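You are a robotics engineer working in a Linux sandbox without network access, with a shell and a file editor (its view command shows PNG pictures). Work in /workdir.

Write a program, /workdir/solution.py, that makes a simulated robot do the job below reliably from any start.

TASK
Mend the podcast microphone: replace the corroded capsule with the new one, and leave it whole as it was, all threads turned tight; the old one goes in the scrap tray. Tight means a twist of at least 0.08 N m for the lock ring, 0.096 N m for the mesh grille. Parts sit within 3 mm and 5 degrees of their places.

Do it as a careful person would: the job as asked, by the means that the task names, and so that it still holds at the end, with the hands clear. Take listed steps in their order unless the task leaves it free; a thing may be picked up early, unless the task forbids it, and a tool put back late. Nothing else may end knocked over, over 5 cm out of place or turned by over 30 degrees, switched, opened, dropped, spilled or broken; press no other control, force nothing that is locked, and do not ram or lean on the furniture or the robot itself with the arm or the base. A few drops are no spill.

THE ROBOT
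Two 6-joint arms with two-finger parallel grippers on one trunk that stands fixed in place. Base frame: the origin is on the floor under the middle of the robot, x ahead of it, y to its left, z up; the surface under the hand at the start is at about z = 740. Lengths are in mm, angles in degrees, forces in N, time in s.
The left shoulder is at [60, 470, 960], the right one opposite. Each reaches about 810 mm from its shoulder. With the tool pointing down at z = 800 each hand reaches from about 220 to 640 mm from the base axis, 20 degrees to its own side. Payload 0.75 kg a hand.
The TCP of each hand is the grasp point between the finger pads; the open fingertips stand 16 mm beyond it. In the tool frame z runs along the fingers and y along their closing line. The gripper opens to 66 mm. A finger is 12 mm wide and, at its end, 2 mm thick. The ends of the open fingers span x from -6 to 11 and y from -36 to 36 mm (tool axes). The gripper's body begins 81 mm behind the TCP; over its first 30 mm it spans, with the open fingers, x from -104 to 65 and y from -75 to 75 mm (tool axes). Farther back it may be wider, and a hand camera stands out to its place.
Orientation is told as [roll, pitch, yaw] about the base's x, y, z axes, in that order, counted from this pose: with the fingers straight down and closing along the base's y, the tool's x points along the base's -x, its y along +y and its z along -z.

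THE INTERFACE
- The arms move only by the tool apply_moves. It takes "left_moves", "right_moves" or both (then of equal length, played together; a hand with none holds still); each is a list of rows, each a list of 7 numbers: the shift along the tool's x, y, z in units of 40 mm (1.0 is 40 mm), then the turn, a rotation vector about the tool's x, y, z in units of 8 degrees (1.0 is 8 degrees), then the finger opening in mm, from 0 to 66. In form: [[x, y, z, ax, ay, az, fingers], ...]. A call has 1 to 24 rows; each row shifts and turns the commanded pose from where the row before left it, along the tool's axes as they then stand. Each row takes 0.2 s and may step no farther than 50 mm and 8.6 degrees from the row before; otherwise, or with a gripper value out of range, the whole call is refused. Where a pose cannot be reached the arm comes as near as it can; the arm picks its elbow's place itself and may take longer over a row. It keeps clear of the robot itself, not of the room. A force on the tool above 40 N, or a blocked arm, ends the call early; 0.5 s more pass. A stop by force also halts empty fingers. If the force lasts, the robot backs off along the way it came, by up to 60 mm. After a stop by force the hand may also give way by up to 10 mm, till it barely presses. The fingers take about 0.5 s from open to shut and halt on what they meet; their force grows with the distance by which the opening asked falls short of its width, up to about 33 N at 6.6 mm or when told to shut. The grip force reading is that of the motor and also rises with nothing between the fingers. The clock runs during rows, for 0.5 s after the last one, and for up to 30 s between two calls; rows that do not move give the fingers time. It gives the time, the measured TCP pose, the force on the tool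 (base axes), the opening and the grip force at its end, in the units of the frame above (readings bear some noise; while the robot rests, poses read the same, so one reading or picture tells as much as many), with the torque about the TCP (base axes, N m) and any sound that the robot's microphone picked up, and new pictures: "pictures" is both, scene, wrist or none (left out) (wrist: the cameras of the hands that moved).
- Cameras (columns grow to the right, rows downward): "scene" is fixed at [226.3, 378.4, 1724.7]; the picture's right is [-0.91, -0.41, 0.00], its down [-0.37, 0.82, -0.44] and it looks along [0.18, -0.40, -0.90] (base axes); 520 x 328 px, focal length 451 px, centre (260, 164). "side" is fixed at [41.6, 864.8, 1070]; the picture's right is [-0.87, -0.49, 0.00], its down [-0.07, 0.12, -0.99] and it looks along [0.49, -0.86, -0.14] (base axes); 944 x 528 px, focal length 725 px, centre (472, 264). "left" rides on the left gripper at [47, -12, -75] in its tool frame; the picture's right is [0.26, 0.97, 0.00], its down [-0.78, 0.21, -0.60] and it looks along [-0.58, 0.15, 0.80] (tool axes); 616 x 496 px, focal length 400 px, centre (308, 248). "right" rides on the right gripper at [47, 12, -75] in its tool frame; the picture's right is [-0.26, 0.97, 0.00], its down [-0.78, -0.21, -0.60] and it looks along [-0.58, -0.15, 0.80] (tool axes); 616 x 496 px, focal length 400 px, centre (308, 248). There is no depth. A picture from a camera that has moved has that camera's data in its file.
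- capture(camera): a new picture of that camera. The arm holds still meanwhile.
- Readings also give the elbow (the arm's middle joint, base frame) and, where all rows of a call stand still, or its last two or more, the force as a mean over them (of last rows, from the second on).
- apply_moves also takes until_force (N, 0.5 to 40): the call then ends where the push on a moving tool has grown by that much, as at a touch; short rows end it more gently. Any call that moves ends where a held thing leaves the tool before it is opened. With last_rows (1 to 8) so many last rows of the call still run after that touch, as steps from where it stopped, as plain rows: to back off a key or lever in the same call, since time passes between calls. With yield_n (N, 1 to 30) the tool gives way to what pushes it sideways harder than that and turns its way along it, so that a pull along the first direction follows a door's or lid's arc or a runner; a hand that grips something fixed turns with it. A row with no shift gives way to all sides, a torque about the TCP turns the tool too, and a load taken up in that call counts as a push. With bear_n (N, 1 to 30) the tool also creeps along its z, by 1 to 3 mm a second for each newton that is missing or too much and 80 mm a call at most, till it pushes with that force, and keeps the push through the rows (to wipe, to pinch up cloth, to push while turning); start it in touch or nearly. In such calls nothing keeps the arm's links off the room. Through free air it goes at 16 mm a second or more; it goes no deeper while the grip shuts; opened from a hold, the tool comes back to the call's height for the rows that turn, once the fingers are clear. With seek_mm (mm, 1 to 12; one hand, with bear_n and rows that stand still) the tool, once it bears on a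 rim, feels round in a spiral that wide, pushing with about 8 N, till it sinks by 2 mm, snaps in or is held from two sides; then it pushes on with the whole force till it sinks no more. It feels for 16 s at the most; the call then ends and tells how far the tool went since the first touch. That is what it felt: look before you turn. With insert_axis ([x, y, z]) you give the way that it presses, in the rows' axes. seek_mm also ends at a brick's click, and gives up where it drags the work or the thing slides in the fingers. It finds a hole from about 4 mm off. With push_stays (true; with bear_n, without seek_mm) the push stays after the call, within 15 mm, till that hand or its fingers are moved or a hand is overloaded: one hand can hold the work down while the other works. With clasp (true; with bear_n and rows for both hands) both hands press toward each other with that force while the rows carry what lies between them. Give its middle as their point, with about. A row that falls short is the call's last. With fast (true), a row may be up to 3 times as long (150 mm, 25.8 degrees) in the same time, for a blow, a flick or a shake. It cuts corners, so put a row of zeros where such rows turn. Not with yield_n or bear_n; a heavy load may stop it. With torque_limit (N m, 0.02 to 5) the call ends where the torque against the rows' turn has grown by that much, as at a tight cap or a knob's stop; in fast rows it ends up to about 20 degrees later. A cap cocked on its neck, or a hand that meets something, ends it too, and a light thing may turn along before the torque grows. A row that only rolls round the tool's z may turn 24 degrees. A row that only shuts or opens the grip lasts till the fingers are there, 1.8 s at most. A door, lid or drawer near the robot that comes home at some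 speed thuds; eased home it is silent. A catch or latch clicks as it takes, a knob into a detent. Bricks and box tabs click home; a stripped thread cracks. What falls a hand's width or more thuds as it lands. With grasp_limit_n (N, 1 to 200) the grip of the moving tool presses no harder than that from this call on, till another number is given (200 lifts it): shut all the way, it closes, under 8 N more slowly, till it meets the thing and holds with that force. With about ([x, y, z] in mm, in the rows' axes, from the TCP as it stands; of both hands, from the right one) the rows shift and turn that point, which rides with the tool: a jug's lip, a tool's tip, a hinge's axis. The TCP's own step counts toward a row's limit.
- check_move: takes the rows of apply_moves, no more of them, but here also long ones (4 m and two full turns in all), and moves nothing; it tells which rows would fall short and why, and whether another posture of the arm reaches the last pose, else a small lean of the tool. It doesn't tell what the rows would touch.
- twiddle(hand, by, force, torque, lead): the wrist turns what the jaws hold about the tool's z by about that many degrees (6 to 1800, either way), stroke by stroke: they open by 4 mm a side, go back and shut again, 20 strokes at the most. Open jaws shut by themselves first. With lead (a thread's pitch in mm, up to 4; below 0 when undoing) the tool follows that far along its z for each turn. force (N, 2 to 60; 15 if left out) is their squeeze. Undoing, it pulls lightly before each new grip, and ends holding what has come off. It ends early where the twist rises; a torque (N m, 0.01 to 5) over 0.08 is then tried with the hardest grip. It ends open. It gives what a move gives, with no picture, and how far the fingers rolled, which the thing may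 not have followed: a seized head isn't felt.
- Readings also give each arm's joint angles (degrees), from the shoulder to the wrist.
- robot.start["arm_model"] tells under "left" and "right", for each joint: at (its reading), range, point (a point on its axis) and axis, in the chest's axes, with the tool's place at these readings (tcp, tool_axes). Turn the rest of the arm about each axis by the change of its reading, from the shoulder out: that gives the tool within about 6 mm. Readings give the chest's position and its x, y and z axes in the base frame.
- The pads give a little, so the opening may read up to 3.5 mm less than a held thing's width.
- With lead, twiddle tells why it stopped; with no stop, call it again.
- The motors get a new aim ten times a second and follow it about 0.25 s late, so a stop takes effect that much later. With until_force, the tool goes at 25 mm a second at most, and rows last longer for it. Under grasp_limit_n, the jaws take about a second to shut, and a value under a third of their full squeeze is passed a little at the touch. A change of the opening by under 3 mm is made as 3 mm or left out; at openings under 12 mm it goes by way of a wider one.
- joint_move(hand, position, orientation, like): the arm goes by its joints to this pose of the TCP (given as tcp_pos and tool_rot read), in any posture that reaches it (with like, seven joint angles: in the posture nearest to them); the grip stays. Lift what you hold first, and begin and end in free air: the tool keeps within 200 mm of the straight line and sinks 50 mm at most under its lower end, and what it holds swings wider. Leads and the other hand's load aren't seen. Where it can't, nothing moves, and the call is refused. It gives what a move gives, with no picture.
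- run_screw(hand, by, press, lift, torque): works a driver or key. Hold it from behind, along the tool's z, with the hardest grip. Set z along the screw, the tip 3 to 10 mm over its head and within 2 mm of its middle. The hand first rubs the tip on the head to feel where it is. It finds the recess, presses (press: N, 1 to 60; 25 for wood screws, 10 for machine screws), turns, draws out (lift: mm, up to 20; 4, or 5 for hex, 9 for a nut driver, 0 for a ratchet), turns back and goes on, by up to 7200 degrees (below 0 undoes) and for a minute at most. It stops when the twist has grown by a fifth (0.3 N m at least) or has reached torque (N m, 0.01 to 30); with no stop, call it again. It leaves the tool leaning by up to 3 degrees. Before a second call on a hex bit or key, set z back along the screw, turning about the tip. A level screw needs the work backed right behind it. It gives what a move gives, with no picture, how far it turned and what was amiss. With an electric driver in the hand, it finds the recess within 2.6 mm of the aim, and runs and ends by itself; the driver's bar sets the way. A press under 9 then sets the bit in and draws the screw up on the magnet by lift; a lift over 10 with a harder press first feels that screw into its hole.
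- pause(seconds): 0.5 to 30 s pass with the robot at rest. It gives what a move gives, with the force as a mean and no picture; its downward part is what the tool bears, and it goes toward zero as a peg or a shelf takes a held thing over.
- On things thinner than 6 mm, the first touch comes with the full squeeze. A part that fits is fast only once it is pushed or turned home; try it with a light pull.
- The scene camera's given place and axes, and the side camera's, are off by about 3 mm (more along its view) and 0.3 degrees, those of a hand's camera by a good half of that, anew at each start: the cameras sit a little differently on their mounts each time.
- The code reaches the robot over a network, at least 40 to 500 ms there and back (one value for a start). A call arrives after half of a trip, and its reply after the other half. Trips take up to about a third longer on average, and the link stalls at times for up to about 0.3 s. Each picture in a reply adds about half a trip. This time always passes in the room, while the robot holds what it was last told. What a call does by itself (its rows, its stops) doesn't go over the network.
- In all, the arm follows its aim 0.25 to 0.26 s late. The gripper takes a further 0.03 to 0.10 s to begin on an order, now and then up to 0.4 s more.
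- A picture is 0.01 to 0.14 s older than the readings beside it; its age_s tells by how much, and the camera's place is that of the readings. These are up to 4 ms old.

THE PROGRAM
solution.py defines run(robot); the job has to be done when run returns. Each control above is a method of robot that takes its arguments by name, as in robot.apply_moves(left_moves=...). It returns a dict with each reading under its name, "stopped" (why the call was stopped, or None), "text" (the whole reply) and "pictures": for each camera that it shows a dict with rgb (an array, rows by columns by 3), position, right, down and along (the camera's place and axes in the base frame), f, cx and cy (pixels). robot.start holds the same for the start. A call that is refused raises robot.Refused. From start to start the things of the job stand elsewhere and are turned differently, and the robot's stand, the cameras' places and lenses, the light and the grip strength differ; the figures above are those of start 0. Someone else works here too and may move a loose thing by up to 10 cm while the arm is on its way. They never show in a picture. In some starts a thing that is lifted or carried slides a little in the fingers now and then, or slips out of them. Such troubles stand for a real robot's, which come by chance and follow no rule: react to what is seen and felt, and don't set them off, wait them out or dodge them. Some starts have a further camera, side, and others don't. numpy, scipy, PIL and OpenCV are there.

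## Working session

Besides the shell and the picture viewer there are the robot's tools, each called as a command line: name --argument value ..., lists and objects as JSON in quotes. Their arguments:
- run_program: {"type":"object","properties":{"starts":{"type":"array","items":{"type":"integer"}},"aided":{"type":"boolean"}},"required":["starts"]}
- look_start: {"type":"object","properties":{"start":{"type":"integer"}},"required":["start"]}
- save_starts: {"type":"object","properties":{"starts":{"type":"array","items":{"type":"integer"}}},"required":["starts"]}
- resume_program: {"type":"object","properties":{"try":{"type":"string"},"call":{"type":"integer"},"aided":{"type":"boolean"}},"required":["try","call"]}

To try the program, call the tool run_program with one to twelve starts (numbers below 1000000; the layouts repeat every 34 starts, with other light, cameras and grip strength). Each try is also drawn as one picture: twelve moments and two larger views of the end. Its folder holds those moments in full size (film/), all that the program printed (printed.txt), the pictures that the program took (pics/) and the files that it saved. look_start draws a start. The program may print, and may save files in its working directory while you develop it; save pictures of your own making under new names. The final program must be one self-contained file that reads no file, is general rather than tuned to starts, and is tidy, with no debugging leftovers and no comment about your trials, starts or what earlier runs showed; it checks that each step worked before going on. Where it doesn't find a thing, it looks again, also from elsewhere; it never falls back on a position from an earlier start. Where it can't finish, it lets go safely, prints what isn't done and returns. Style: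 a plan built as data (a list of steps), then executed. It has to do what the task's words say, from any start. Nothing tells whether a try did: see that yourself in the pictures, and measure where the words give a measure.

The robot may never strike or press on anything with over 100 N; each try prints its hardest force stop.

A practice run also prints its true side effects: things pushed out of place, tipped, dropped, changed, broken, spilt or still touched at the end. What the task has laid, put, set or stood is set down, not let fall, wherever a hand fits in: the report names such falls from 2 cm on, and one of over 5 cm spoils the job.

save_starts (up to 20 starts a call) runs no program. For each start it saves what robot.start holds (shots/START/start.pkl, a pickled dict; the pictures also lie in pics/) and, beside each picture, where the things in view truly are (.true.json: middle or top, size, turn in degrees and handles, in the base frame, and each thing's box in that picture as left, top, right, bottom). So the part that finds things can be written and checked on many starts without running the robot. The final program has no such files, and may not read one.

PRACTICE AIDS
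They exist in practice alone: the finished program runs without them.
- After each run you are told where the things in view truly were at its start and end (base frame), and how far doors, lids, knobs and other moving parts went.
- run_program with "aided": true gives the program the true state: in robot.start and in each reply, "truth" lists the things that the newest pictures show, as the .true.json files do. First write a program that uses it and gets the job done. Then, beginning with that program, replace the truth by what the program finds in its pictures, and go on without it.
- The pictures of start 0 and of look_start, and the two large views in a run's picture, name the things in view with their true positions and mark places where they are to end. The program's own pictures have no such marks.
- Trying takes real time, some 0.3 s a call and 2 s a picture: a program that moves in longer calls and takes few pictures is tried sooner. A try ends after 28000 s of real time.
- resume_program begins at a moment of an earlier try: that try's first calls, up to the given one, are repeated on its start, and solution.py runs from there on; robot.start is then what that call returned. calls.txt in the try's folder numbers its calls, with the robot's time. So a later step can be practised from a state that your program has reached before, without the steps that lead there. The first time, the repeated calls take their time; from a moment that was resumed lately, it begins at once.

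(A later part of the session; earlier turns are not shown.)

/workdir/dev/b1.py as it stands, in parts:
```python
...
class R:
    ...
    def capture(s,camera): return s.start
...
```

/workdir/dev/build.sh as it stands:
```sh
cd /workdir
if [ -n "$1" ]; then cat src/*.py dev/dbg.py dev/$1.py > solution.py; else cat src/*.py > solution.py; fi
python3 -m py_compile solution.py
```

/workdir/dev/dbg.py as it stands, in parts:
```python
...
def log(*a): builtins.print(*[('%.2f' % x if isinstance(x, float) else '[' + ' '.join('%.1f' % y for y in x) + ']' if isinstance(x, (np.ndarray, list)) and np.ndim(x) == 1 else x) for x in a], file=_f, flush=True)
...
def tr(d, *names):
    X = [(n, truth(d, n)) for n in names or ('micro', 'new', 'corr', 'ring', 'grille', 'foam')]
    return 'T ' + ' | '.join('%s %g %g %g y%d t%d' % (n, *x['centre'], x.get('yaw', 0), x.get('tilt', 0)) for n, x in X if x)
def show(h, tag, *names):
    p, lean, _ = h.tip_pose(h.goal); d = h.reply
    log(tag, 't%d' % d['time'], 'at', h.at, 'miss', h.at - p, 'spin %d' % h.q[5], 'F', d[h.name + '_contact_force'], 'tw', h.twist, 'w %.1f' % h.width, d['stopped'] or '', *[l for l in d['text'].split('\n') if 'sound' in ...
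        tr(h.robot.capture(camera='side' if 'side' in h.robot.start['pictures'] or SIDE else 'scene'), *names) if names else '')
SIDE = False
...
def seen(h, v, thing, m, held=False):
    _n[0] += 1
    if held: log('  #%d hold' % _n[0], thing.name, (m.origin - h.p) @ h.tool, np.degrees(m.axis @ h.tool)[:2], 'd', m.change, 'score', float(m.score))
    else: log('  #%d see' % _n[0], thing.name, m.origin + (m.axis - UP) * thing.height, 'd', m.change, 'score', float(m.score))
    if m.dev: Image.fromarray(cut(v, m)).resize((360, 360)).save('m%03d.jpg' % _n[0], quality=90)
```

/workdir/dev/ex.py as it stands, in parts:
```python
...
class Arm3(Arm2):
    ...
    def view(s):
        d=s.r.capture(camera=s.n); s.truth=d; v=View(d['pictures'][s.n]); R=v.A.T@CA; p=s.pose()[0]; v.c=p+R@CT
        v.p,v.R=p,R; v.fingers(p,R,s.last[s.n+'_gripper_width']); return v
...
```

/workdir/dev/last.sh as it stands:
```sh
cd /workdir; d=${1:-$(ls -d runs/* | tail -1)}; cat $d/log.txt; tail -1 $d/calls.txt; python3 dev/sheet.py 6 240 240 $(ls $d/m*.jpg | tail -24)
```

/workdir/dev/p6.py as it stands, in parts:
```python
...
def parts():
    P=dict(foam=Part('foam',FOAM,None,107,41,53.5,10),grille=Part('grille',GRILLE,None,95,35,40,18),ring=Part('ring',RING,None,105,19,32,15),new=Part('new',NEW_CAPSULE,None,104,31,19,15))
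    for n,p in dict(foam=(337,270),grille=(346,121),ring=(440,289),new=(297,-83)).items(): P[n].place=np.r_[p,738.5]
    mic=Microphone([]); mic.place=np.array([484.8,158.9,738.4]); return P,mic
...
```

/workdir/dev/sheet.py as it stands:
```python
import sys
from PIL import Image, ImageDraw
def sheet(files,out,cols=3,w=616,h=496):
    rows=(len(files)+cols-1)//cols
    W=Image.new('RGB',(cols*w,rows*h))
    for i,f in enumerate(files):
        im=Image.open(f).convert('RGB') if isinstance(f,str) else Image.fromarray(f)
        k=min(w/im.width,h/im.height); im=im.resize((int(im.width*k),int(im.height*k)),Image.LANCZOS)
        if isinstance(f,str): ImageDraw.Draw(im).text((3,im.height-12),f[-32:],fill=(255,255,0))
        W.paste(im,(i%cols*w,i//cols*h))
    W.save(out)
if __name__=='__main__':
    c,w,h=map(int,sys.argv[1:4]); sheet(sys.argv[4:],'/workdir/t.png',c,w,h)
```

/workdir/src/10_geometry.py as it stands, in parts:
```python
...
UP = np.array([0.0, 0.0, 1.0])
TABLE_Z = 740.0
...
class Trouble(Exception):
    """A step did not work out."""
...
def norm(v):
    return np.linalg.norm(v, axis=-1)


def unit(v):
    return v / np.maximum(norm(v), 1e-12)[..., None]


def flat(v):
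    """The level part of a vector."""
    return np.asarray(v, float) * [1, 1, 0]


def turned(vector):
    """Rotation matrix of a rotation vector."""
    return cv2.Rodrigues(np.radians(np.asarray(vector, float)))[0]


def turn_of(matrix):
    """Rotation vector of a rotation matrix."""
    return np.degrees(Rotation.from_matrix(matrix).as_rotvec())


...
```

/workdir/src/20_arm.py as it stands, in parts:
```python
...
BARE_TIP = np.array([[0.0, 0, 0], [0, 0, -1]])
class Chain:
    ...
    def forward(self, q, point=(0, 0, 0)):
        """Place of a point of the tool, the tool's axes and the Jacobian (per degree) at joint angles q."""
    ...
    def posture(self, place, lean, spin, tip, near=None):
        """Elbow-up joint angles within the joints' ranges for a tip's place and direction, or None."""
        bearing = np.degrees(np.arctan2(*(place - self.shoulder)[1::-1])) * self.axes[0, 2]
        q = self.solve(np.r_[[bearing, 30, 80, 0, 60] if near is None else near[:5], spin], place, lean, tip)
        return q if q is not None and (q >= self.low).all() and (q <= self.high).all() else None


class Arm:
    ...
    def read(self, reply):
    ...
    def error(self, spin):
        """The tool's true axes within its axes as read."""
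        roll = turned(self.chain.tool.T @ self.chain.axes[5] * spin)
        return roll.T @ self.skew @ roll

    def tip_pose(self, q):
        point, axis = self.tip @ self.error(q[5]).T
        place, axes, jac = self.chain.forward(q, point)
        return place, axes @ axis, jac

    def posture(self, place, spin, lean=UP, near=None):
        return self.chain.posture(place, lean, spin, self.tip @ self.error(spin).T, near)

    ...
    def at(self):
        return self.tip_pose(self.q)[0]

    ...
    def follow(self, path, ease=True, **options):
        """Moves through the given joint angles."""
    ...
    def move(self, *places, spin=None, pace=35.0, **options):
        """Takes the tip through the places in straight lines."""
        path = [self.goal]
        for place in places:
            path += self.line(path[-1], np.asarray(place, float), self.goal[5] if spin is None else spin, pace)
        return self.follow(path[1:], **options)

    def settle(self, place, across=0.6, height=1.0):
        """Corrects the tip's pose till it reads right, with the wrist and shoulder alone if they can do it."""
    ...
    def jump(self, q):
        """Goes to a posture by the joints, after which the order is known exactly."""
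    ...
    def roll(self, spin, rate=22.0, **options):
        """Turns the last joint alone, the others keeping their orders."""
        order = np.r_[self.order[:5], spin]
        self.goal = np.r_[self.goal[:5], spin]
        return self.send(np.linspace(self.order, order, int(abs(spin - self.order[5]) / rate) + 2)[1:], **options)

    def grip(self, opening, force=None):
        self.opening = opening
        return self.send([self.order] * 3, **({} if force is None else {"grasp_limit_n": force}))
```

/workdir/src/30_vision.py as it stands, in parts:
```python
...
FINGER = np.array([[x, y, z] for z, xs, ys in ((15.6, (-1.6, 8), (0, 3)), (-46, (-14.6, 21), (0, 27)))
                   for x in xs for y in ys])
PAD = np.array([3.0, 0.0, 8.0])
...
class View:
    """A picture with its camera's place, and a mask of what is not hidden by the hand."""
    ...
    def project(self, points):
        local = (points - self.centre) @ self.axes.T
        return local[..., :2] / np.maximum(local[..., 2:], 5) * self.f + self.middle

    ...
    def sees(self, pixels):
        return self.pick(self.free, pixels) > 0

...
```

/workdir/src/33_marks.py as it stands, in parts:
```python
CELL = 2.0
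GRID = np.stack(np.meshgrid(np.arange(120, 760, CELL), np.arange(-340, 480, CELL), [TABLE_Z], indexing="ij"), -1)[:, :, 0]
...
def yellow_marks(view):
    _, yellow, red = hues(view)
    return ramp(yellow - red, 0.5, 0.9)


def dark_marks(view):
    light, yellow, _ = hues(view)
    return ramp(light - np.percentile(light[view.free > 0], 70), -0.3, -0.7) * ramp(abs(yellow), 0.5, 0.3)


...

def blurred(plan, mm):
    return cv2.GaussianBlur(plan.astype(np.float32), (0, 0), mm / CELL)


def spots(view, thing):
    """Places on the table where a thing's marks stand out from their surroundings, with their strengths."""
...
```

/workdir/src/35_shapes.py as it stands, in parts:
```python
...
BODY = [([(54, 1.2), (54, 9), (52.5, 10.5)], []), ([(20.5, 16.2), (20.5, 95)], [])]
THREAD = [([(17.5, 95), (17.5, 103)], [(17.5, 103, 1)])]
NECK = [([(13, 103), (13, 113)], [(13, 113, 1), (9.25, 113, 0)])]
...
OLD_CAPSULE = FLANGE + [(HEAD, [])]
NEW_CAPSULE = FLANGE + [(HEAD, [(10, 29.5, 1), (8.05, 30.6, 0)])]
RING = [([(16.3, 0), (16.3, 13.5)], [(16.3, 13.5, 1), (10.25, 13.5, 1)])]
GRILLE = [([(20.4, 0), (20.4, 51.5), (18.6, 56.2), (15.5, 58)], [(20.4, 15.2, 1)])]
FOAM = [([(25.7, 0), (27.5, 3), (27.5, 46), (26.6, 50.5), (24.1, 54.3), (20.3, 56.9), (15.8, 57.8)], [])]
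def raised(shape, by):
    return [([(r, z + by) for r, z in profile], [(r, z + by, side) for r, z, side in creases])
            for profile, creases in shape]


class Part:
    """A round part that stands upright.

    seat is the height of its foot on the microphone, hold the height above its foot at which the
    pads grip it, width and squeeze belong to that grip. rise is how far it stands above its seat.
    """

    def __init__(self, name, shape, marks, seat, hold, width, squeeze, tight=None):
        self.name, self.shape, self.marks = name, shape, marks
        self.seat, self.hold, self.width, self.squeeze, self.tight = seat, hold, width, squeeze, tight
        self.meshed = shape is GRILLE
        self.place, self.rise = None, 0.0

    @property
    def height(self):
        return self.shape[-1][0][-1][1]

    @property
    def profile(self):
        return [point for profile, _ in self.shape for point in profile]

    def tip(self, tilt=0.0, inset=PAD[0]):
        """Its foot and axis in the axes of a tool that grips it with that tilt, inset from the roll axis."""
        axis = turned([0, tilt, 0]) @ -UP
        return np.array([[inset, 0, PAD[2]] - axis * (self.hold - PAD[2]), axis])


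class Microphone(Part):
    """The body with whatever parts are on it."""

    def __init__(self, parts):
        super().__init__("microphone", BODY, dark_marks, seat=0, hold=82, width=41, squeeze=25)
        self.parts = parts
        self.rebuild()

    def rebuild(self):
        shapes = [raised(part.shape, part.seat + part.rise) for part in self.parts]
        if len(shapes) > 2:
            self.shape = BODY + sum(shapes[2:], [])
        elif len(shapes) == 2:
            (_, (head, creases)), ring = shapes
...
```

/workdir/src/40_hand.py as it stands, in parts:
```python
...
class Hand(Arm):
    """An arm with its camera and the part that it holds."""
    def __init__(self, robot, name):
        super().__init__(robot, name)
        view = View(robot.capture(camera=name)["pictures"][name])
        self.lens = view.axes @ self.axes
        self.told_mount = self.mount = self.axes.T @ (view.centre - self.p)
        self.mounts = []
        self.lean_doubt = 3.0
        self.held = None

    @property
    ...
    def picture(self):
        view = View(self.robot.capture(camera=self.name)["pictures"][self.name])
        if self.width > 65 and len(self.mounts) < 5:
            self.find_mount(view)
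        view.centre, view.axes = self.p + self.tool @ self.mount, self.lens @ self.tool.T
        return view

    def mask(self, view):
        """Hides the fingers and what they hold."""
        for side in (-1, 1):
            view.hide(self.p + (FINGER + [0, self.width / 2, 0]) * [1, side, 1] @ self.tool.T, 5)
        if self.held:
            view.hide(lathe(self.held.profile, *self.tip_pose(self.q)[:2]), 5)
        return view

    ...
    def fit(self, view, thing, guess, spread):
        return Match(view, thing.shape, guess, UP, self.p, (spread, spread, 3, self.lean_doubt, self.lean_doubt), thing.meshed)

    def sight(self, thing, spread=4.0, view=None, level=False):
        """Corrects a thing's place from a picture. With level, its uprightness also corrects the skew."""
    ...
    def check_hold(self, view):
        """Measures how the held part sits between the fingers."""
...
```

View /workdir/t.png

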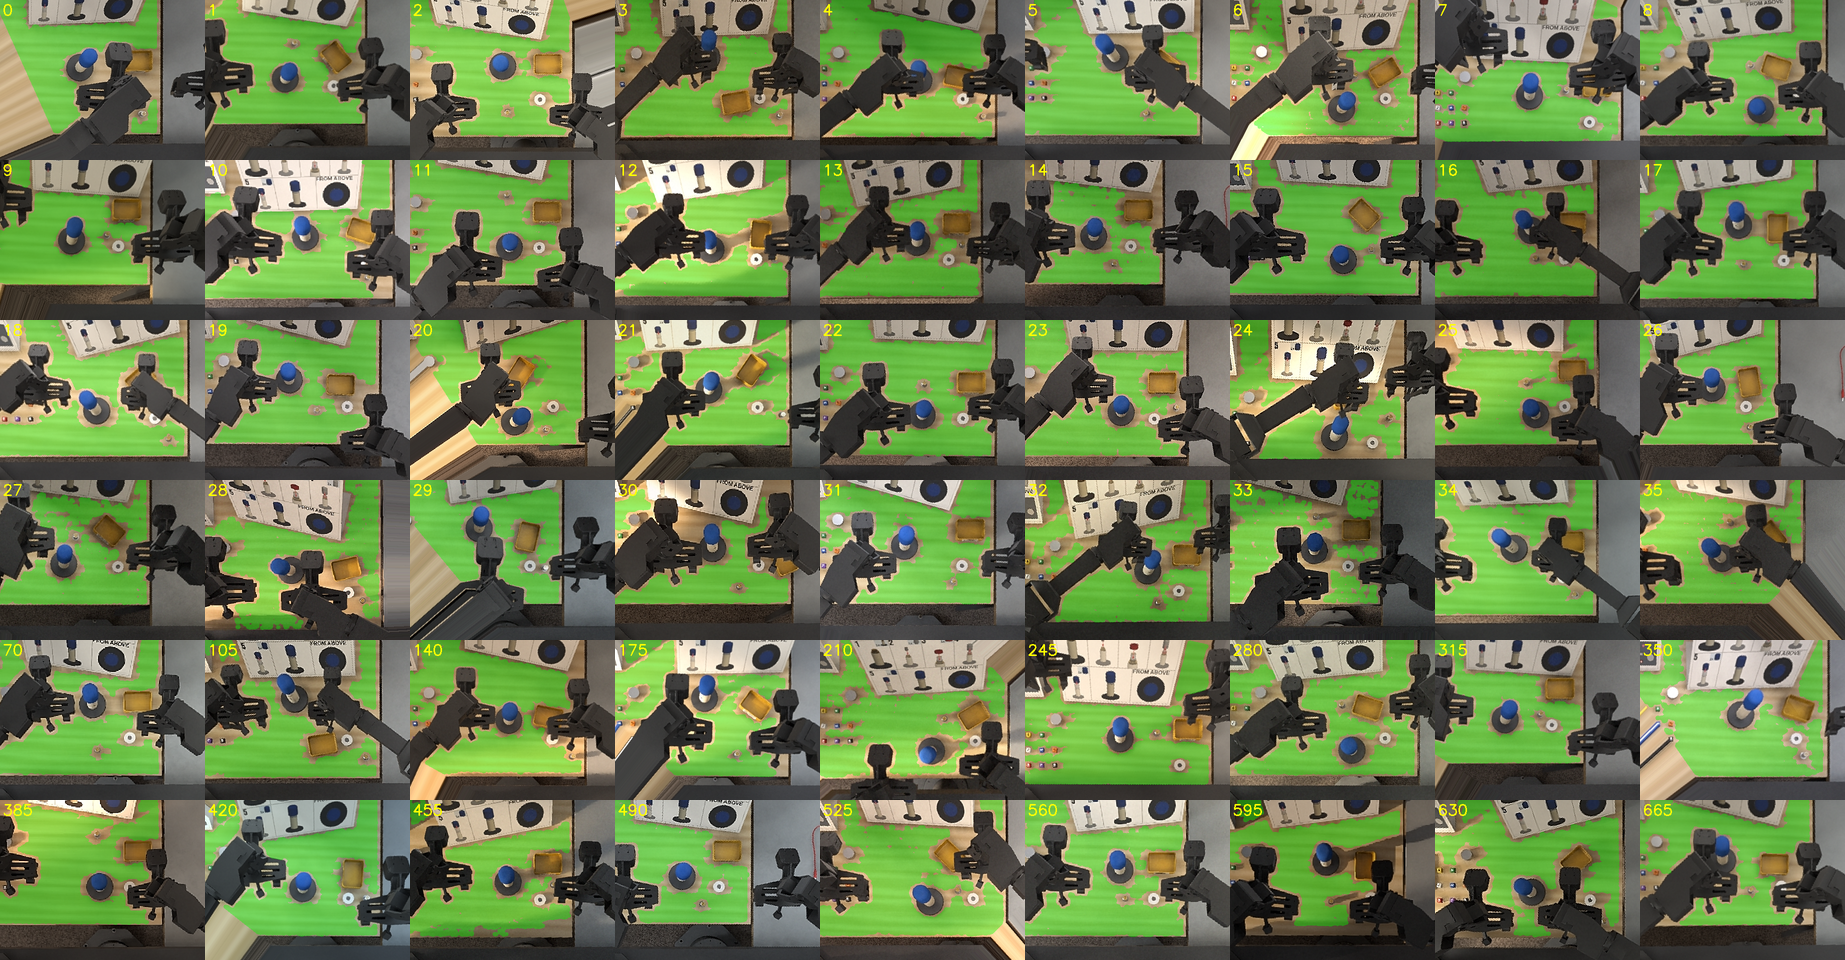

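```bash
cd /workdir; python3 - <<'EOF'
s=open('src/35_shapes.py').read()
a=s.index('class Part:')
s=s[:a]+'''class Part:
    """A round part that stands upright.

    marks names what shows it in a picture, at which height and over what radius. seat is the height
    of its foot on the microphone, and rise how far it stands above that. hold is the height of the
    TCP above its foot in a grip; width and squeeze belong to that grip. tight is its thread's least twist.
    """

    def __init__(self, name, shape, marks, seat, hold, width, squeeze, tight=None):
        self.name, self.shape, self.marks = name, shape, marks
        self.seat, self.hold, self.width, self.squeeze, self.tight = seat, hold, width, squeeze, tight
        self.meshed = shape is GRILLE
        self.place, self.rise = None, 0.0

    @property
    def height(self):
        return self.shape[-1][0][-1][1]

    @property
    def profile(self):
        return [point for profile, _ in self.shape for point in profile]

    def tip(self, tilt=0.0, inset=PAD[0]):
        """Its foot and axis in the axes of a tool that grips it with that tilt, inset from the roll axis."""
        axis = turned([0, tilt, 0]) @ -UP
        return np.array([[inset, 0, PAD[2]] - axis * (self.hold - PAD[2]), axis])

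    def distance(self, points):
        """How far the points stay from it."""
        across, height = norm(flat(points - self.place)), points[..., 2] - self.place[2]
        return np.min([np.maximum(across - max(profile)[0], height - profile[-1][1]) for profile, _ in self.shape], 0)


class Microphone(Part):
    """The body with whatever parts are on it."""

    def __init__(self, parts):
        super().__init__("microphone", BODY, None, seat=0, hold=92, width=40, squeeze=30)
        self.parts = parts
        self.rebuild()

    def rebuild(self):
        shapes = [raised(part.shape, part.seat + part.rise) for part in self.parts]
        if len(shapes) > 2:
            self.shape = BODY + sum(shapes[2:], [])
        elif len(shapes) == 2:
            (_, (head, creases)), ring = shapes
            self.shape = BODY + THREAD + ring + [([(head[0][0], ring[0][0][1][1])] + head[1:], creases)]
        else:
            self.shape = BODY + THREAD + NECK + sum(shapes, [])
        self.meshed = len(shapes) == 3
        self.marks = (blue_marks, 136, 18) if len(shapes) == 4 else (dark_marks, 10, 35)


class Tray:
    """The yellow scrap tray."""
    name, size, height, floor = "scrap tray", np.array([112.0, 82.0]), 26.0, 4.0

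    def __init__(self):
        self.place, self.axes = None, np.eye(3)

    def distance(self, points):
        local = (points - self.place) @ self.axes
        return np.maximum((abs(local[..., :2]) - self.size / 2).max(-1), local[..., 2] - self.height)

    def spot(self, view):
        """Lays its rectangle on the yellow in a picture. What is hidden or black counts neither for nor against it."""
        pixels = view.project(GRID + UP * 0.6 * self.height)
        yellow = view.pick(yellow_marks(view), pixels)
        votes = ((2 * yellow - 1) * view.sees(pixels) * (1 - view.pick(dark_marks(view), pixels))).astype(np.float32)
        patch, best = GRID[:71, :71] - GRID[35, 35], 0.3
        for yaw in range(0, 180, 6):
            axes = turned(UP * yaw)
            inside = (abs(patch @ axes)[..., :2] < self.size / 2).all(-1)
            share = blurred(cv2.filter2D(votes, -1, inside / inside.sum()), 4)
            if share.max() > best:
                best, self.place, self.axes = share.max(), GRID.reshape(-1, 3)[share.argmax()], axes
        log("  tray", self.place, turn_of(self.axes), float(best))  # DEV
        return best > 0.3


'''
open('src/35_shapes.py','w').write(s)
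EOF
cat > src/50_bench.py <<'EOF'
# ---------------------------------------------------------------- the bench

HOUSING = np.array([[x, y, z] for x in np.linspace(-104, 65, 9) for y in np.linspace(-75, 75, 7)
                    for z in (-81, -110, -140, -170, -200) if abs(y) < 40 or abs(x) < 45])
SPINS = (0, 25, -25, 50, -50, 75, -75, 100, -100, 130, -130)
TILTS = range(0, 41, 5)


class Bench:
    """Knows where things stand, finds them again and takes the hands to them."""

    def __init__(self, robot):
        self.robot = robot
        self.left, self.right = self.hands = Hand(robot, "left"), Hand(robot, "right")
        self.foam = Part("foam windscreen", FOAM, (blue_marks, 29, 18), seat=107, hold=41, width=53, squeeze=10)
        self.grille = Part("mesh grille", GRILLE, (speckle_marks, 40, 14), seat=95, hold=35, width=40, squeeze=18, tight=0.096)
        self.ring = Part("lock ring", RING, (red_marks, 8, 12), seat=105, hold=19, width=32, squeeze=15, tight=0.08)
        self.old = Part("corroded capsule", OLD_CAPSULE, (speckle_marks, 22, 7), seat=104, hold=31, width=19, squeeze=15)
        self.new = Part("new capsule", NEW_CAPSULE, (speckle_marks, 27, 6), seat=104, hold=31, width=19, squeeze=15)
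        self.mic = Microphone([self.old, self.ring, self.grille, self.foam])
        self.tray = Tray()
        self.table = self.bare = None

    def standing(self, *but):
        things = self.mic, self.tray, self.foam, self.grille, self.ring, self.old, self.new
        return [thing for thing in things if thing.place is not None and thing not in but]

    def scene(self):
        return View(self.robot.capture(camera="scene")["pictures"]["scene"])

    # -------- getting about

    def above(self, place):
        """The point over a place at which a tip clears everything on the table."""
        return np.r_[place[:2], max(place[2], TABLE_Z + self.mic.height + 14)]

    def rise(self, hand):
        """Draws the hand straight up, as far as it reaches, till it is clear."""
        place, lean, _ = hand.tip_pose(hand.goal)
        lowest = place[2] if hand.held else hand.p[2] - 18
        lift = self.above(flat(place))[2] - lowest
        path = [hand.posture(place + UP * z, hand.goal[5], lean, hand.goal) for z in np.arange(lift, 0, -15)[::-1]]
        path = [q for q in path if q is not None]
        if lift > 3 and path:
            hand.follow(path, ease=False)

    def travel(self, hand, place, spin=0.0, tip=None):
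        """Takes a tip to a place by way of free air, with the other hand out of the way."""
        for other in self.hands:
            if other is not hand:
                self.park(other)
        self.rise(hand)
        hand.parked = False
        if tip is not None:
            hand.tip = tip
        return hand.move(self.above(place), spin=spin, ease=False) or hand.move(place, pace=20)

    def park(self, hand):
        if not hand.parked:
            self.rise(hand)
            hand.tip = BARE_TIP
            hand.move(hand.chain.shoulder * [1, 0.95, 0] + [260, 0, TABLE_Z + 270], spin=0)
            hand.parked = True

    def stance(self, hand, part, place, tilt):
        """The least spin with which a hand reaches a part at a place and keeps clear of the rest, or None."""
        tip = part.tip(tilt)
        fingers = np.concatenate([(np.linspace(FINGER[:4], FINGER[4:], 5).reshape(-1, 3) + [0, part.width / 2 + 9, 0]) * [1, side, 1]
                                  for side in (-1, 1)])
        others = [thing for thing in self.standing(part) if norm(flat(thing.place - place)) > 15]
        for spin in SPINS:
            q = hand.posture(place, spin, tip=tip)
            if q is None or q[2] < 30 or hand.posture(self.above(place), spin, near=q, tip=tip) is None:
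                continue
            tcp, axes, _ = hand.chain.forward(q)
            if all(thing.distance(tcp + points @ axes.T).min() > gap for thing in others
                   for points, gap in ((HOUSING, 14), (fingers, 5))):
                return spin
        return None

    def tilt_for(self, hand, part, *places):
        """The least tilt of the grip with which a hand can carry a part between the places, or None."""
        return next((tilt for tilt in TILTS if all(self.stance(hand, part, p, tilt) is not None for p in places)), None)

    def overlook(self, hand, place, least_tilt=0, spin=0.0, distance=370.0):
        """A wide picture of a place from above."""
        aim = hand.mount + distance * unit(hand.lens[2] - 0.2 * hand.lens[1])
        for tilt in range(least_tilt, 46, 5):
            axis = turned([0, tilt, 0]) @ -UP
            q = hand.posture(place, spin, tip=np.array([aim, axis]))
            if q is not None:
                tip = np.array([PAD, axis])
                station = self.above(hand.chain.forward(q, PAD)[0] - UP * 15) + UP * 15
                if hand.posture(station, spin, tip=tip) is not None:
                    self.travel(hand, station, spin, tip)
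                    break
        return hand.mask(hand.picture())

    # -------- finding things

    def recognise(self, hand, view, thing):
        """Looks for a thing anywhere on the table in a hand's picture."""
        size = thing.marks[2]
        guesses = [place for place, _ in spots(view, thing) if cell(self.table, place)
                   and all(other.distance(place) > 0 for other in self.standing(thing))]
        matches = [hand.fit(view, thing, place, 2 + 0.3 * size) for place in guesses[:3]]
        for match in matches:  # DEV
            seen(hand, view, thing, match)  # DEV
        best = max(matches, key=lambda match: match.score, default=None)
        if best is None or best.score < 0.45:
            return False
        thing.place = best.origin
        return True

    def search(self, hand, thing):
        """Looks for a thing around its last place, where the scene camera suggests it, and then all over the table."""
        def places():
            if thing.place is not None:
                yield from ((thing.place, spin) for spin in (0, 50))
            hints = [place for place, _ in spots(self.scene(), thing) if cell(blurred(self.bare, 25), place) > 0.35
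                     and all(other.distance(place) > 10 for other in self.standing(thing))]
            yield from ((place, 0) for place in hints[:3])
            yield from ((place, spin) for spin in (0, 40) for place in GRID[60::75, 50::75][self.table[60::75, 50::75]])

        for place, spin in places():
            if self.recognise(hand, self.overlook(hand, place, spin=spin), thing):
                return
        raise Trouble("the %s is nowhere to be seen" % thing.name)

    def free_spot(self, hands, part, source):
        """The bare spot that lies handiest for putting a part aside, and the first hand's tilt for getting it there."""
        room = cv2.distanceTransform(self.bare.astype(np.uint8), cv2.DIST_L2, 5) * CELL
        for thing in self.standing(part):
            room = np.minimum(room, thing.distance(GRID) - (35 if thing is self.mic else 10))
        reaches = np.array([norm(flat(GRID - hand.chain.shoulder)) for hand in hands])
        cost = norm(GRID - self.mic.place) + 3 * (abs(reaches - 430) - 100).clip(0).max(0) + 8 * (55 - room).clip(0)
        cost[room < max(part.profile)[0] + 10] = np.inf
        for _ in range(12):
            spot = GRID.reshape(-1, 3)[cost.argmin()]
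            tilt = self.tilt_for(hands[0], part, source, spot) if cost.min() < np.inf else None
            if tilt is not None and all(self.tilt_for(hand, part, spot) is not None for hand in hands[1:]):
                return spot, tilt
            cost[norm(GRID - spot) < 25] = np.inf
        raise Trouble("there is no room for the %s" % part.name)


EOF
python3 - <<'EOF'
s=open('/workdir/src/20_arm.py').read()
s=s.replace('''    def posture(self, place, spin, lean=UP, near=None):
        return self.chain.posture(place, lean, spin, self.tip @ self.error(spin).T, near)''','''    def posture(self, place, spin, lean=UP, near=None, tip=None):
        return self.chain.posture(place, lean, spin, (self.tip if tip is None else tip) @ self.error(spin).T, near)''')
open('/workdir/src/20_arm.py','w').write(s)
s=open('/workdir/src/40_hand.py').read()
s=s.replace("        self.held = None\n","        self.held, self.parked = None, False\n")
open('/workdir/src/40_hand.py','w').write(s)
s=open('/workdir/src/33_marks.py').read()
s=s.replace("def blurred(",'''def cell(plan, place):
    return plan[tuple(((place - GRID[0, 0])[:2] / CELL).round().astype(int).clip(0, np.array(plan.shape) - 1))]


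def blurred(''')
open('/workdir/src/33_marks.py','w').write(s)
EOF
cat > dev/pb.py <<'EOF'
def begin(robot,on,**places):
    global SIDE; SIDE=True
    B=Bench(robot); L=B.left; L.skew=turned([-1.6,-1.6,3.6]); L.lean_doubt=.7; L.mounts=[np.array([47.9,-12.7,-77.3])]*5; L.mount=L.mounts[0]; L.opening=min(66,round(L.width)); L.jump(L.q); B.right.jump(B.right.q)
    mic=B.mic; mic.parts=[getattr(B,n) for n in on]; mic.rebuild(); mic.place=np.array([484.5,158.3,740.2])
    for n,p in places.items(): getattr(B,n).place=np.r_[p,739.5]
    B.bare=B.table=(GRID[...,0]>270)&(GRID[...,0]<620)&(GRID[...,1]>-150); return B,L,mic
def pick(B,L,part,tilt):
    for _ in range(3):
        B.travel(L,part.place+UP*(part.height-part.hold+30),B.stance(L,part,part.place,tilt),part.tip(tilt))
        if L.sight(part,6): break
        B.search(L,part)
    L.opening=min(66,part.width+18); L.move(part.place+UP*8,pace=10); L.sight(part,3); L.settle(part.place,1,1.5); show(L,'pre')
    L.grip(0,part.squeeze); show(L,'grip'); L.held=part; assert L.width>10
    L.move(part.place+UP*40,pace=10); L.check_hold(L.picture()); part.place=None
EOF
cat dev/pb.py - > dev/p6.py <<'EOF'
def run(robot):
    B,L,mic=begin(robot,['new'],foam=(337,270),grille=(346,121),ring=(440,289),old=(520,292)); ring=B.ring; N=('micro','ring','new')
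    pick(B,L,ring,0)
    B.travel(L,mic.place+UP*142); v=L.picture(); L.check_hold(v); L.sight(mic,2,L.mask(v))
    L.settle(mic.place+UP*138,1); L.move(mic.place+UP*128,pace=3); L.settle(mic.place+UP*128); v=L.picture(); L.check_hold(v); L.sight(mic,2,L.mask(v));  show(L,'hover',*N)
    for z in (120,114,110,106,103):
        L.move(mic.place+UP*z,pace=2,ease=False); show(L,'down%d'%z,*N)
        if L.at[2]-mic.place[2]-z>3: break
    L.move(L.at); show(L,'relax',*N)
    L.grip(46); L.held=None; show(L,'open',*N)
    mic.parts.append(ring)
    for ring.rise in (0,2,4,6): mic.rebuild(); v=L.mask(L.picture()) if ring.rise==0 else v; L.sight(mic,2,v)
EOF
sh dev/build.sh p6
```

```text
(no output)
```

resume_program --try "020_start0" --call 315 --aided true

```text
start 0: the program ran to its end; ended at 505 s after 49 calls; force stops 0; side effects: none; picture: runs/022_start0/film.png
truly, at the start (base frame, mm): podcast microphone middle [479.0, 156.0, 796.0], turned -60.0 degrees; new capsule middle [294.0, -88.0, 755.0], turned -145.0 degrees; foam windscreen middle [479.0, 156.0, 876.0], turned -60.0 degrees; mesh grille middle [479.0, 156.0, 864.0], turned -60.0 degrees; scrap tray top [502.0, -70.0, 744.0], turned -90.0 degrees; capsule holder middle [362.0, -40.0, 746.0], turned 90.0 degrees; scrap tray middle [502.0, -70.0, 753.0], turned -90.0 degrees; red plug middle [408.0, -425.0, 745.0], turned 90.0 degrees; black keycap middle [362.0, 456.0, 745.0], turned -84.0 degrees
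truly, at the end (base frame, mm): podcast microphone middle [484.0, 155.0, 796.0], turned -46.0 degrees; new capsule middle [484.0, 155.0, 859.0], turned -115.0 degrees; foam windscreen middle [337.0, 267.0, 769.0], turned -62.0 degrees; lock ring middle [484.0, 155.0, 855.0], turned 91.0 degrees; mesh grille middle [346.0, 118.0, 769.0], turned 43.0 degrees; corroded capsule middle [518.0, 290.0, 755.0], turned -29.0 degrees; scrap tray top [502.0, -70.0, 744.0], turned -90.0 degrees; scrap tray middle [502.0, -70.0, 753.0], turned -90.0 degrees; capsule holder middle [362.0, -40.0, 746.0], turned 90.0 degrees; leaflet middle [754.0, 153.0, 873.0], turned -88.0 degrees; red plug middle [408.0, -425.0, 745.0], turned 90.0 degrees; red plug middle [408.0, -465.0, 745.0], turned 90.0 degrees; jog wheel middle [542.0, 450.0, 748.0], turned 90.0 degrees; red patch lead middle [524.0, -445.0, 742.0]
```

```bash
cd /workdir; sh dev/last.sh
```

```text
  #1 see lock ring [439.4 289.3 739.4] d [-0.6 0.3 -0.1 0.0 0.0] score 0.00
  #2 see lock ring [469.6 340.2 739.7] d [1.5 0.2 -0.3 -0.0 -0.0] score 1.00
  #3 see lock ring [468.1 342.6 740.6] d [-1.6 2.4 0.9 0.1 -0.2] score 0.95
  #4 see lock ring [468.0 342.8 740.7] d [-0.2 0.2 0.2 0.1 -0.2] score 0.94
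pre t470 at [468.1 343.3 740.2] miss [0.2 0.4 -0.5] spin 0 F [-2.8 1.1 -0.9] tw -0.01 w 49.8  
grip t472 at [468.8 343.1 740.4] miss [0.9 0.3 -0.3] spin 0 F [1.2 -0.3 -0.2] tw -0.04 w 32.2  
  #5 hold lock ring [3.4 0.1 18.6] [0.7 -0.1] d [0.5 0.1 -0.4 -0.1 -0.7] score 0.94
  #6 hold lock ring [3.4 0.1 18.6] [0.5 -0.2] d [0.0 -0.0 -0.0 -0.1 0.2] score 0.89
  #7 see microphone [484.5 157.9 740.4] d [-0.1 -0.3 0.2 -0.3 -0.3] score 0.95
  #8 hold lock ring [3.5 0.1 18.5] [0.5 -0.2] d [0.1 -0.0 -0.1 -0.1 0.0] score 0.86
  #9 see microphone [484.6 157.9 740.6] d [0.0 0.1 0.2 -0.3 -0.3] score 0.96
hover t492 at [484.2 158.2 868.8] miss [-0.2 0.3 0.2] spin 0 F [0.4 -0.6 0.2] tw 0.02 w 32.2  T micro 484 155 796 y-46 t0 | ring 484 155 875 y88 t1 | new 484 155 859 y-115 t0
down120 t494 at [482.5 159.2 858.4] miss [-2.1 1.3 -2.2] spin 0 F [-4.0 3.0 1.2] tw -0.10 w 32.2  T micro 484 155 796 y-46 t0 | ring 482 156 864 y88 t1 | new 483 156 860 y-115 t5
down114 t496 at [483.8 158.0 853.5] miss [-0.7 0.1 -1.1] spin 0 F [-0.8 0.7 2.4] tw -0.09 w 32.2  T micro 484 155 796 y-46 t0 | ring 484 155 859 y88 t1 | new 484 155 859 y-115 t0
down110 t497 at [484.3 158.2 849.3] miss [-0.3 0.3 -1.2] spin 0 F [2.9 -1.8 4.3] tw -0.04 w 32.2  T micro 484 155 796 y-46 t0 | ring 484 155 855 y89 t0 | new 484 155 859 y-115 t0
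down106 t499 at [484.4 158.1 848.9] miss [-0.2 0.2 2.4] spin 0 F [3.8 -2.5 8.3] tw -0.07 w 32.2  T micro 484 155 796 y-46 t0 | ring 484 155 855 y89 t0 | new 484 155 859 y-115 t0
down103 t500 at [484.8 158.0 848.0] miss [0.3 0.1 4.4] spin 0 F [2.1 -1.2 9.7] tw -0.09 w 32.1  T micro 484 155 796 y-46 t0 | ring 484 155 855 y90 t0 | new 484 155 859 y-115 t0
relax t502 at [484.7 157.8 849.0] miss [-0.1 -0.1 1.0] spin 0 F [-3.1 2.4 -1.6] tw 0.03 w 32.0  T micro 484 155 796 y-46 t0 | ring 484 155 856 y91 t0 | new 484 155 859 y-115 t0
open t504 at [484.8 158.1 849.1] miss [-0.0 0.1 1.1] spin 0 F [0.4 0.3 -0.3] tw 0.09 w 46.0  T micro 484 155 796 y-46 t0 | ring 484 155 855 y91 t0 | new 484 155 859 y-115 t0
  #10 see microphone [484.3 158.2 740.9] d [-0.2 0.3 0.4 -0.2 -0.2] score 0.74
  #11 see microphone [484.4 158.2 740.9] d [0.1 -0.1 0.0 -0.2 -0.1] score 0.85
  #12 see microphone [484.3 158.3 740.8] d [-0.1 -0.0 -0.1 -0.2 -0.2] score 0.86
  #13 see microphone [483.8 158.4 740.3] d [-0.5 0.1 -0.5 -0.3 -0.5] score 0.65
364 504.7 s capture
```

View /workdir/t.png

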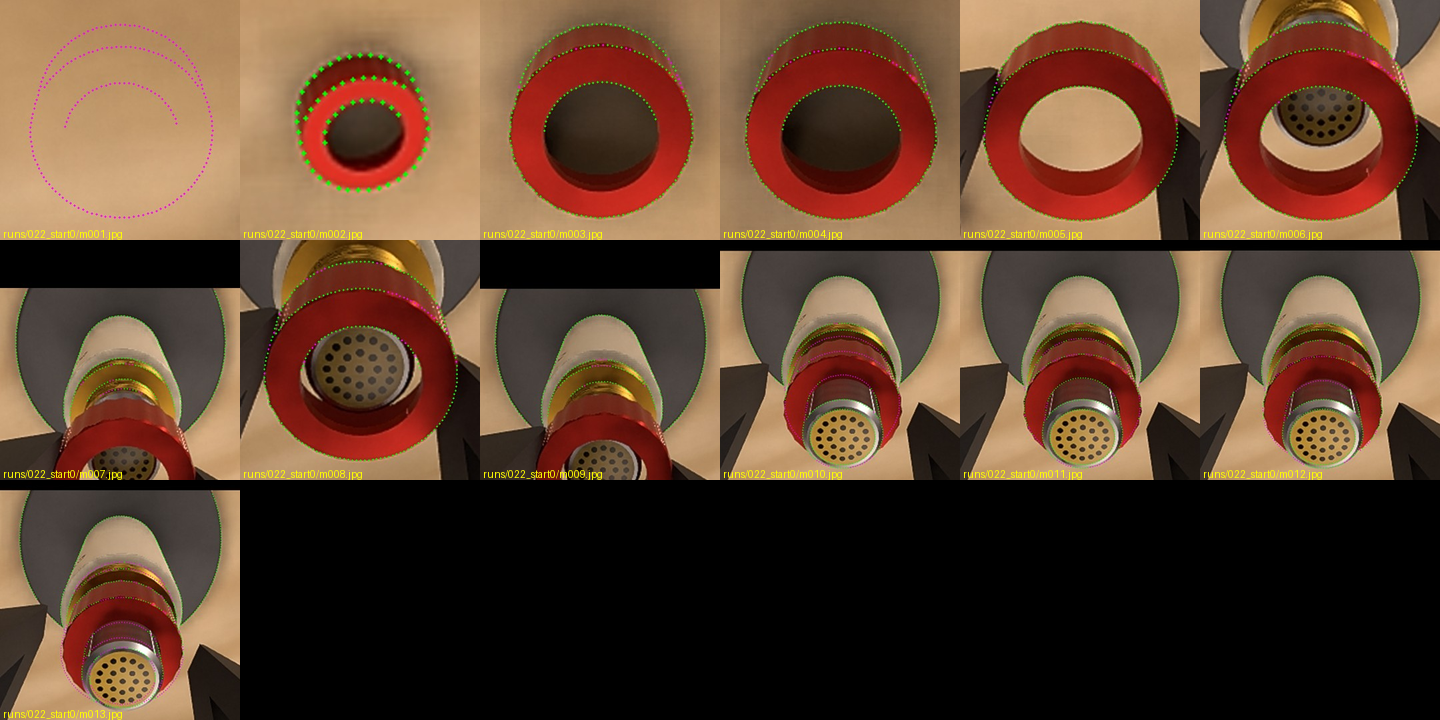

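```bash
cd /workdir; cat dev/pb.py - > dev/p7.py <<'EOF'
def run(robot):
    B,L,mic=begin(robot,['new','ring'],foam=(337,270),grille=(346,121),old=(520,292)); ring=B.ring; N=('micro','ring'); ring.rise=3; mic.rebuild()
    L.tip=ring.tip(0,0.5)
    for k in range(5):
        L.roll(160); L.sight(mic,2,level=True); L.settle(mic.place+UP*(105+ring.rise),.7,1.2); L.grip(0,15); show(L,'grip',*N)
        for sp in (0,-160):
            r=L.roll(sp,5,torque_limit=.07); show(L,'roll',*N)
            if r: log('STOP',r); break
        if r: break
        L.grip(46); ring.rise=max(0,ring.rise-.9); mic.rebuild()
    for k in range(12):
        L.roll(L.goal[5]-3); show(L,'fine',*N)
        if L.twist>.3: break
    L.grip(46); show(L,'open',*N)
EOF
sh dev/build.sh p7
```

```text
(no output)
```

resume_program --try "022_start0" --call 364 --aided true

```text
start 0: the program ran to its end; ended at 664 s after 91 calls; force stops 0; side effects: mic ring is still touched; picture: runs/023_start0/film.png
truly, at the start (base frame, mm): podcast microphone middle [479.0, 156.0, 796.0], turned -60.0 degrees; new capsule middle [294.0, -88.0, 755.0], turned -145.0 degrees; foam windscreen middle [479.0, 156.0, 876.0], turned -60.0 degrees; mesh grille middle [479.0, 156.0, 864.0], turned -60.0 degrees; scrap tray top [502.0, -70.0, 744.0], turned -90.0 degrees; capsule holder middle [362.0, -40.0, 746.0], turned 90.0 degrees; scrap tray middle [502.0, -70.0, 753.0], turned -90.0 degrees; red plug middle [408.0, -425.0, 745.0], turned 90.0 degrees; black keycap middle [362.0, 456.0, 745.0], turned -84.0 degrees
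truly, at the end (base frame, mm): podcast microphone middle [479.0, 153.0, 797.0], turned -54.0 degrees; new capsule middle [479.0, 153.0, 860.0], turned -128.0 degrees; foam windscreen middle [337.0, 267.0, 769.0], turned -62.0 degrees; lock ring middle [479.0, 153.0, 852.0], turned 22.0 degrees; mesh grille middle [346.0, 118.0, 769.0], turned 43.0 degrees; corroded capsule middle [518.0, 290.0, 755.0], turned -29.0 degrees; scrap tray top [502.0, -70.0, 744.0], turned -90.0 degrees; leaflet middle [754.0, 153.0, 873.0], turned -88.0 degrees; scrap tray middle [502.0, -70.0, 753.0], turned -90.0 degrees; red plug middle [408.0, -425.0, 745.0], turned 90.0 degrees; red plug middle [408.0, -465.0, 745.0], turned 90.0 degrees; capsule holder middle [362.0, -40.0, 746.0], turned 90.0 degrees; jog wheel middle [542.0, 450.0, 748.0], turned 90.0 degrees; orange keycap middle [422.0, 456.0, 745.0], turned -99.0 degrees; black keycap middle [362.0, 456.0, 745.0], turned -84.0 degrees; red patch lead middle [524.0, -445.0, 742.0]
```

```bash
cd /workdir; sh dev/last.sh
```

```text
  #1 see microphone [484.1 158.3 741.2] d [-0.4 -0.0 1.0 -0.2 -0.0] score 0.89
grip t517 at [485.0 157.2 849.3] miss [0.9 -1.0 0.3] spin 159 F [3.7 -3.3 -0.2] tw -0.03 w 32.5  T micro 484 155 796 y-46 t0 | ring 484 155 855 y91 t0
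roll t528 at [483.6 158.5 849.6] miss [-0.0 -0.4 0.6] spin 0 F [-2.9 0.3 -0.2] tw 0.16 w 32.6  T micro 484 155 796 y-46 t0 | ring 484 155 855 y-69 t0
roll t536 at [484.6 157.9 849.2] miss [0.2 -0.6 0.2] spin -159 F [1.1 -0.5 -0.3] tw 0.13 w 32.6  T micro 483 155 796 y-46 t0 | ring 483 155 854 y131 t0
  #2 see microphone [483.7 158.2 741.1] d [-0.4 -0.1 -0.1 -0.1 -0.0] score 0.92
grip t552 at [484.2 157.2 848.9] miss [0.5 -1.1 0.6] spin 159 F [3.6 -2.5 0.2] tw -0.06 w 31.7  T micro 484 155 796 y-46 t0 | ring 484 155 854 y132 t0
roll t564 at [483.1 158.6 848.7] miss [-0.1 -0.2 0.4] spin 0 F [6.0 -4.5 1.0] tw 0.17 w 31.5  T micro 484 155 796 y-46 t0 | ring 484 155 854 y-25 t0
roll t572 at [484.9 157.9 848.4] miss [0.9 -0.5 0.1] spin -159 F [-0.4 -0.1 0.9] tw 0.14 w 31.5  T micro 484 155 797 y-46 t0 | ring 484 155 854 y175 t0
  #3 see microphone [483.9 158.2 740.6] d [0.2 -0.1 -0.5 -0.1 -0.0] score 0.89
grip t585 at [484.1 157.9 846.7] miss [0.1 -0.3 0.4] spin 159 F [-5.5 4.5 -0.3] tw 0.06 w 32.5  T micro 484 155 796 y-46 t0 | ring 484 155 854 y175 t0
roll t598 at [483.7 158.4 846.2] miss [0.2 -0.4 -0.1] spin 0 F [0.6 -1.5 -0.1] tw 0.07 w 32.3  T micro 484 155 796 y-46 t0 | ring 484 155 853 y16 t0
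roll t606 at [484.5 158.0 846.2] miss [0.4 -0.4 -0.1] spin -159 F [2.3 -1.5 0.3] tw 0.13 w 32.3  T micro 484 155 796 y-46 t0 | ring 484 155 853 y-145 t0
  #4 see microphone [483.9 158.2 740.8] d [-0.0 0.0 0.2 0.1 0.1] score 0.88
grip t626 at [484.0 158.1 845.0] miss [0.1 -0.1 -1.1] spin 159 F [2.8 -1.5 0.8] tw -0.08 w 32.5  T micro 484 155 796 y-46 t0 | ring 484 155 853 y-145 t0
roll t639 at [483.7 158.1 845.1] miss [0.3 -0.8 -1.0] spin 0 F [-1.8 1.7 1.0] tw 0.16 w 32.3  T micro 483 155 796 y-47 t0 | ring 483 155 852 y57 t0
roll t648 at [496.9 171.0 847.0] miss [-0.2 -0.0 0.2] spin -116 F [0.2 -0.4 -1.2] tw -0.02 w 0.0  T micro 479 153 796 y-54 t0 | ring 479 153 852 y22 t0
STOP stopped in row 24 (left hand): the held thing left the tool; the commanded pose is now the measured one
fine t649 at [496.9 171.0 847.1] miss [-0.2 0.0 0.3] spin -119 F [-1.1 0.4 -1.0] tw 0.13 w 0.0  T micro 479 153 796 y-54 t0 | ring 479 153 852 y22 t0
fine t650 at [497.0 171.0 847.2] miss [-0.1 -0.0 0.4] spin -122 F [-1.3 0.6 -1.3] tw 0.13 w 0.0  T micro 479 153 796 y-54 t0 | ring 479 153 852 y22 t0
fine t652 at [497.4 170.9 847.3] miss [0.2 -0.0 0.5] spin -124 F [3.2 -3.2 -0.3] tw 0.12 w 0.0  T micro 479 153 796 y-54 t0 | ring 479 153 852 y22 t0
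fine t653 at [497.7 170.8 847.3] miss [0.6 -0.1 0.5] spin -127 F [3.0 -2.2 -0.8] tw 0.12 w 0.0  T micro 479 153 796 y-54 t0 | ring 479 153 852 y22 t0
fine t654 at [498.3 170.6 847.4] miss [1.1 -0.3 0.6] spin -130 F [4.4 -2.2 0.6] tw 0.13 w 0.0  T micro 479 153 796 y-54 t0 | ring 479 153 852 y22 t0
fine t655 at [499.0 170.4 847.5] miss [1.8 -0.5 0.7] spin -133 F [6.8 -4.0 0.1] tw 0.13 w 0.0  T micro 479 153 796 y-54 t0 | ring 479 153 852 y22 t0
fine t656 at [498.9 170.6 847.9] miss [1.7 -0.3 1.1] spin -137 F [-2.9 1.5 -1.8] tw 0.17 w 0.0  T micro 479 153 797 y-54 t0 | ring 479 154 852 y22 t0
fine t657 at [499.6 170.9 848.5] miss [2.5 0.0 1.7] spin -139 F [7.0 -4.1 0.5] tw 0.15 w 0.0  T micro 479 153 796 y-54 t0 | ring 479 153 852 y22 t0
fine t658 at [499.7 170.9 848.6] miss [2.5 0.1 1.8] spin -143 F [0.2 -0.2 -1.3] tw 0.06 w 0.0  T micro 479 153 796 y-54 t0 | ring 479 153 852 y22 t0
fine t660 at [499.1 172.1 848.7] miss [2.0 1.3 1.9] spin -146 F [3.0 -1.6 -0.3] tw 0.07 w 0.0  T micro 479 153 796 y-54 t0 | ring 479 153 852 y22 t0
fine t661 at [500.2 171.4 848.4] miss [3.1 0.6 1.6] spin -148 F [8.6 -4.8 1.3] tw 0.12 w 0.0  T micro 479 153 796 y-54 t0 | ring 479 153 852 y22 t0
fine t662 at [499.1 171.5 848.9] miss [2.0 0.7 2.1] spin -152 F [4.5 -3.7 0.5] tw 0.08 w 0.0  T micro 479 153 796 y-54 t0 | ring 479 153 852 y22 t0
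open t664 at [504.5 177.8 849.6] miss [7.4 7.0 2.8] spin -152 F [0.8 2.9 -1.5] tw 0.01 w 45.6  T micro 479 153 797 y-54 t0 | ring 479 153 852 y22 t0
455 664.3 s capture
```

```bash
cd /workdir; sed -n '405,430p' runs/023_start0/calls.txt | tr '\n' ';'; cat dev/pb.py - > dev/p7.py <<'EOF'
def run(robot):
    B,L,mic=begin(robot,['new','ring'],foam=(337,270),grille=(346,121),old=(520,292)); ring=B.ring; N=('micro','ring'); ring.rise=.5; mic.rebuild()
    L.tip=ring.tip(0,1.5)
    L.roll(160); L.sight(mic,2,level=True); L.settle(mic.place+UP*(103+ring.rise),.7,1.2); L.grip(0,30); show(L,'grip',*N)
    L.roll(60,10); show(L,'roll',*N)
    for k in range(26):
        L.roll(L.goal[5]-4); d=L.reply
        log('spin %.1f lag %.2f tw %.2f w %.1f'%(L.q[5],L.q[5]-L.order[5],L.twist,L.width),L.at[:2],d['stopped'] or '',tr(robot.capture(camera='side'),*N) if k%3==0 or k>18 else '')
        if d['stopped']: break
    L.grip(46); show(L,'open',*N)
EOF
sh dev/build.sh p7
```

```text
405 586.0 s capture;406 595.7 s apply_moves;407 598.2 s apply_moves;408 598.4 s capture;409 604.0 s apply_moves;410 606.5 s apply_moves;411 606.7 s capture;412 608.2 s apply_moves;413 612.0 s apply_moves;414 612.2 s capture;415 614.1 s apply_moves;416 615.8 s apply_moves;417 617.5 s apply_moves;418 619.2 s apply_moves;419 621.0 s apply_moves;420 622.7 s apply_moves;421 624.4 s apply_moves;422 626.6 s apply_moves;423 626.8 s capture;424 636.5 s apply_moves;425 639.0 s apply_moves;426 639.1 s capture;427 647.8 s apply_moves;428 648.7 s joint_move;429 648.8 s capture;430 649.8 s apply_moves;
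```

resume_program --try "023_start0" --call 413 --aided true

```text
start 0: the program ran to its end; ended at 652 s after 54 calls; force stops 0; side effects: none; picture: runs/024_start0/film.png
truly, at the start (base frame, mm): podcast microphone middle [479.0, 156.0, 796.0], turned -60.0 degrees; new capsule middle [294.0, -88.0, 755.0], turned -145.0 degrees; foam windscreen middle [479.0, 156.0, 876.0], turned -60.0 degrees; mesh grille middle [479.0, 156.0, 864.0], turned -60.0 degrees; scrap tray top [502.0, -70.0, 744.0], turned -90.0 degrees; capsule holder middle [362.0, -40.0, 746.0], turned 90.0 degrees; scrap tray middle [502.0, -70.0, 753.0], turned -90.0 degrees; red plug middle [408.0, -425.0, 745.0], turned 90.0 degrees; black keycap middle [362.0, 456.0, 745.0], turned -84.0 degrees
truly, at the end (base frame, mm): podcast microphone middle [479.0, 159.0, 796.0], turned -56.0 degrees; new capsule middle [479.0, 159.0, 859.0], turned -125.0 degrees; foam windscreen middle [337.0, 267.0, 769.0], turned -62.0 degrees; lock ring middle [479.0, 159.0, 852.0], turned 21.0 degrees; mesh grille middle [346.0, 118.0, 769.0], turned 43.0 degrees; corroded capsule middle [518.0, 290.0, 755.0], turned -29.0 degrees; scrap tray top [502.0, -70.0, 744.0], turned -90.0 degrees; scrap tray middle [502.0, -70.0, 753.0], turned -90.0 degrees; capsule holder middle [362.0, -40.0, 746.0], turned 90.0 degrees; leaflet middle [754.0, 153.0, 873.0], turned -88.0 degrees; red plug middle [408.0, -465.0, 745.0], turned 90.0 degrees; red plug middle [408.0, -425.0, 745.0], turned 90.0 degrees; jog wheel middle [542.0, 450.0, 748.0], turned 90.0 degrees; orange keycap middle [422.0, 456.0, 745.0], turned -99.0 degrees; red patch lead middle [524.0, -445.0, 742.0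]; black keycap middle [362.0, 456.0, 745.0], turned -84.0 degrees
```

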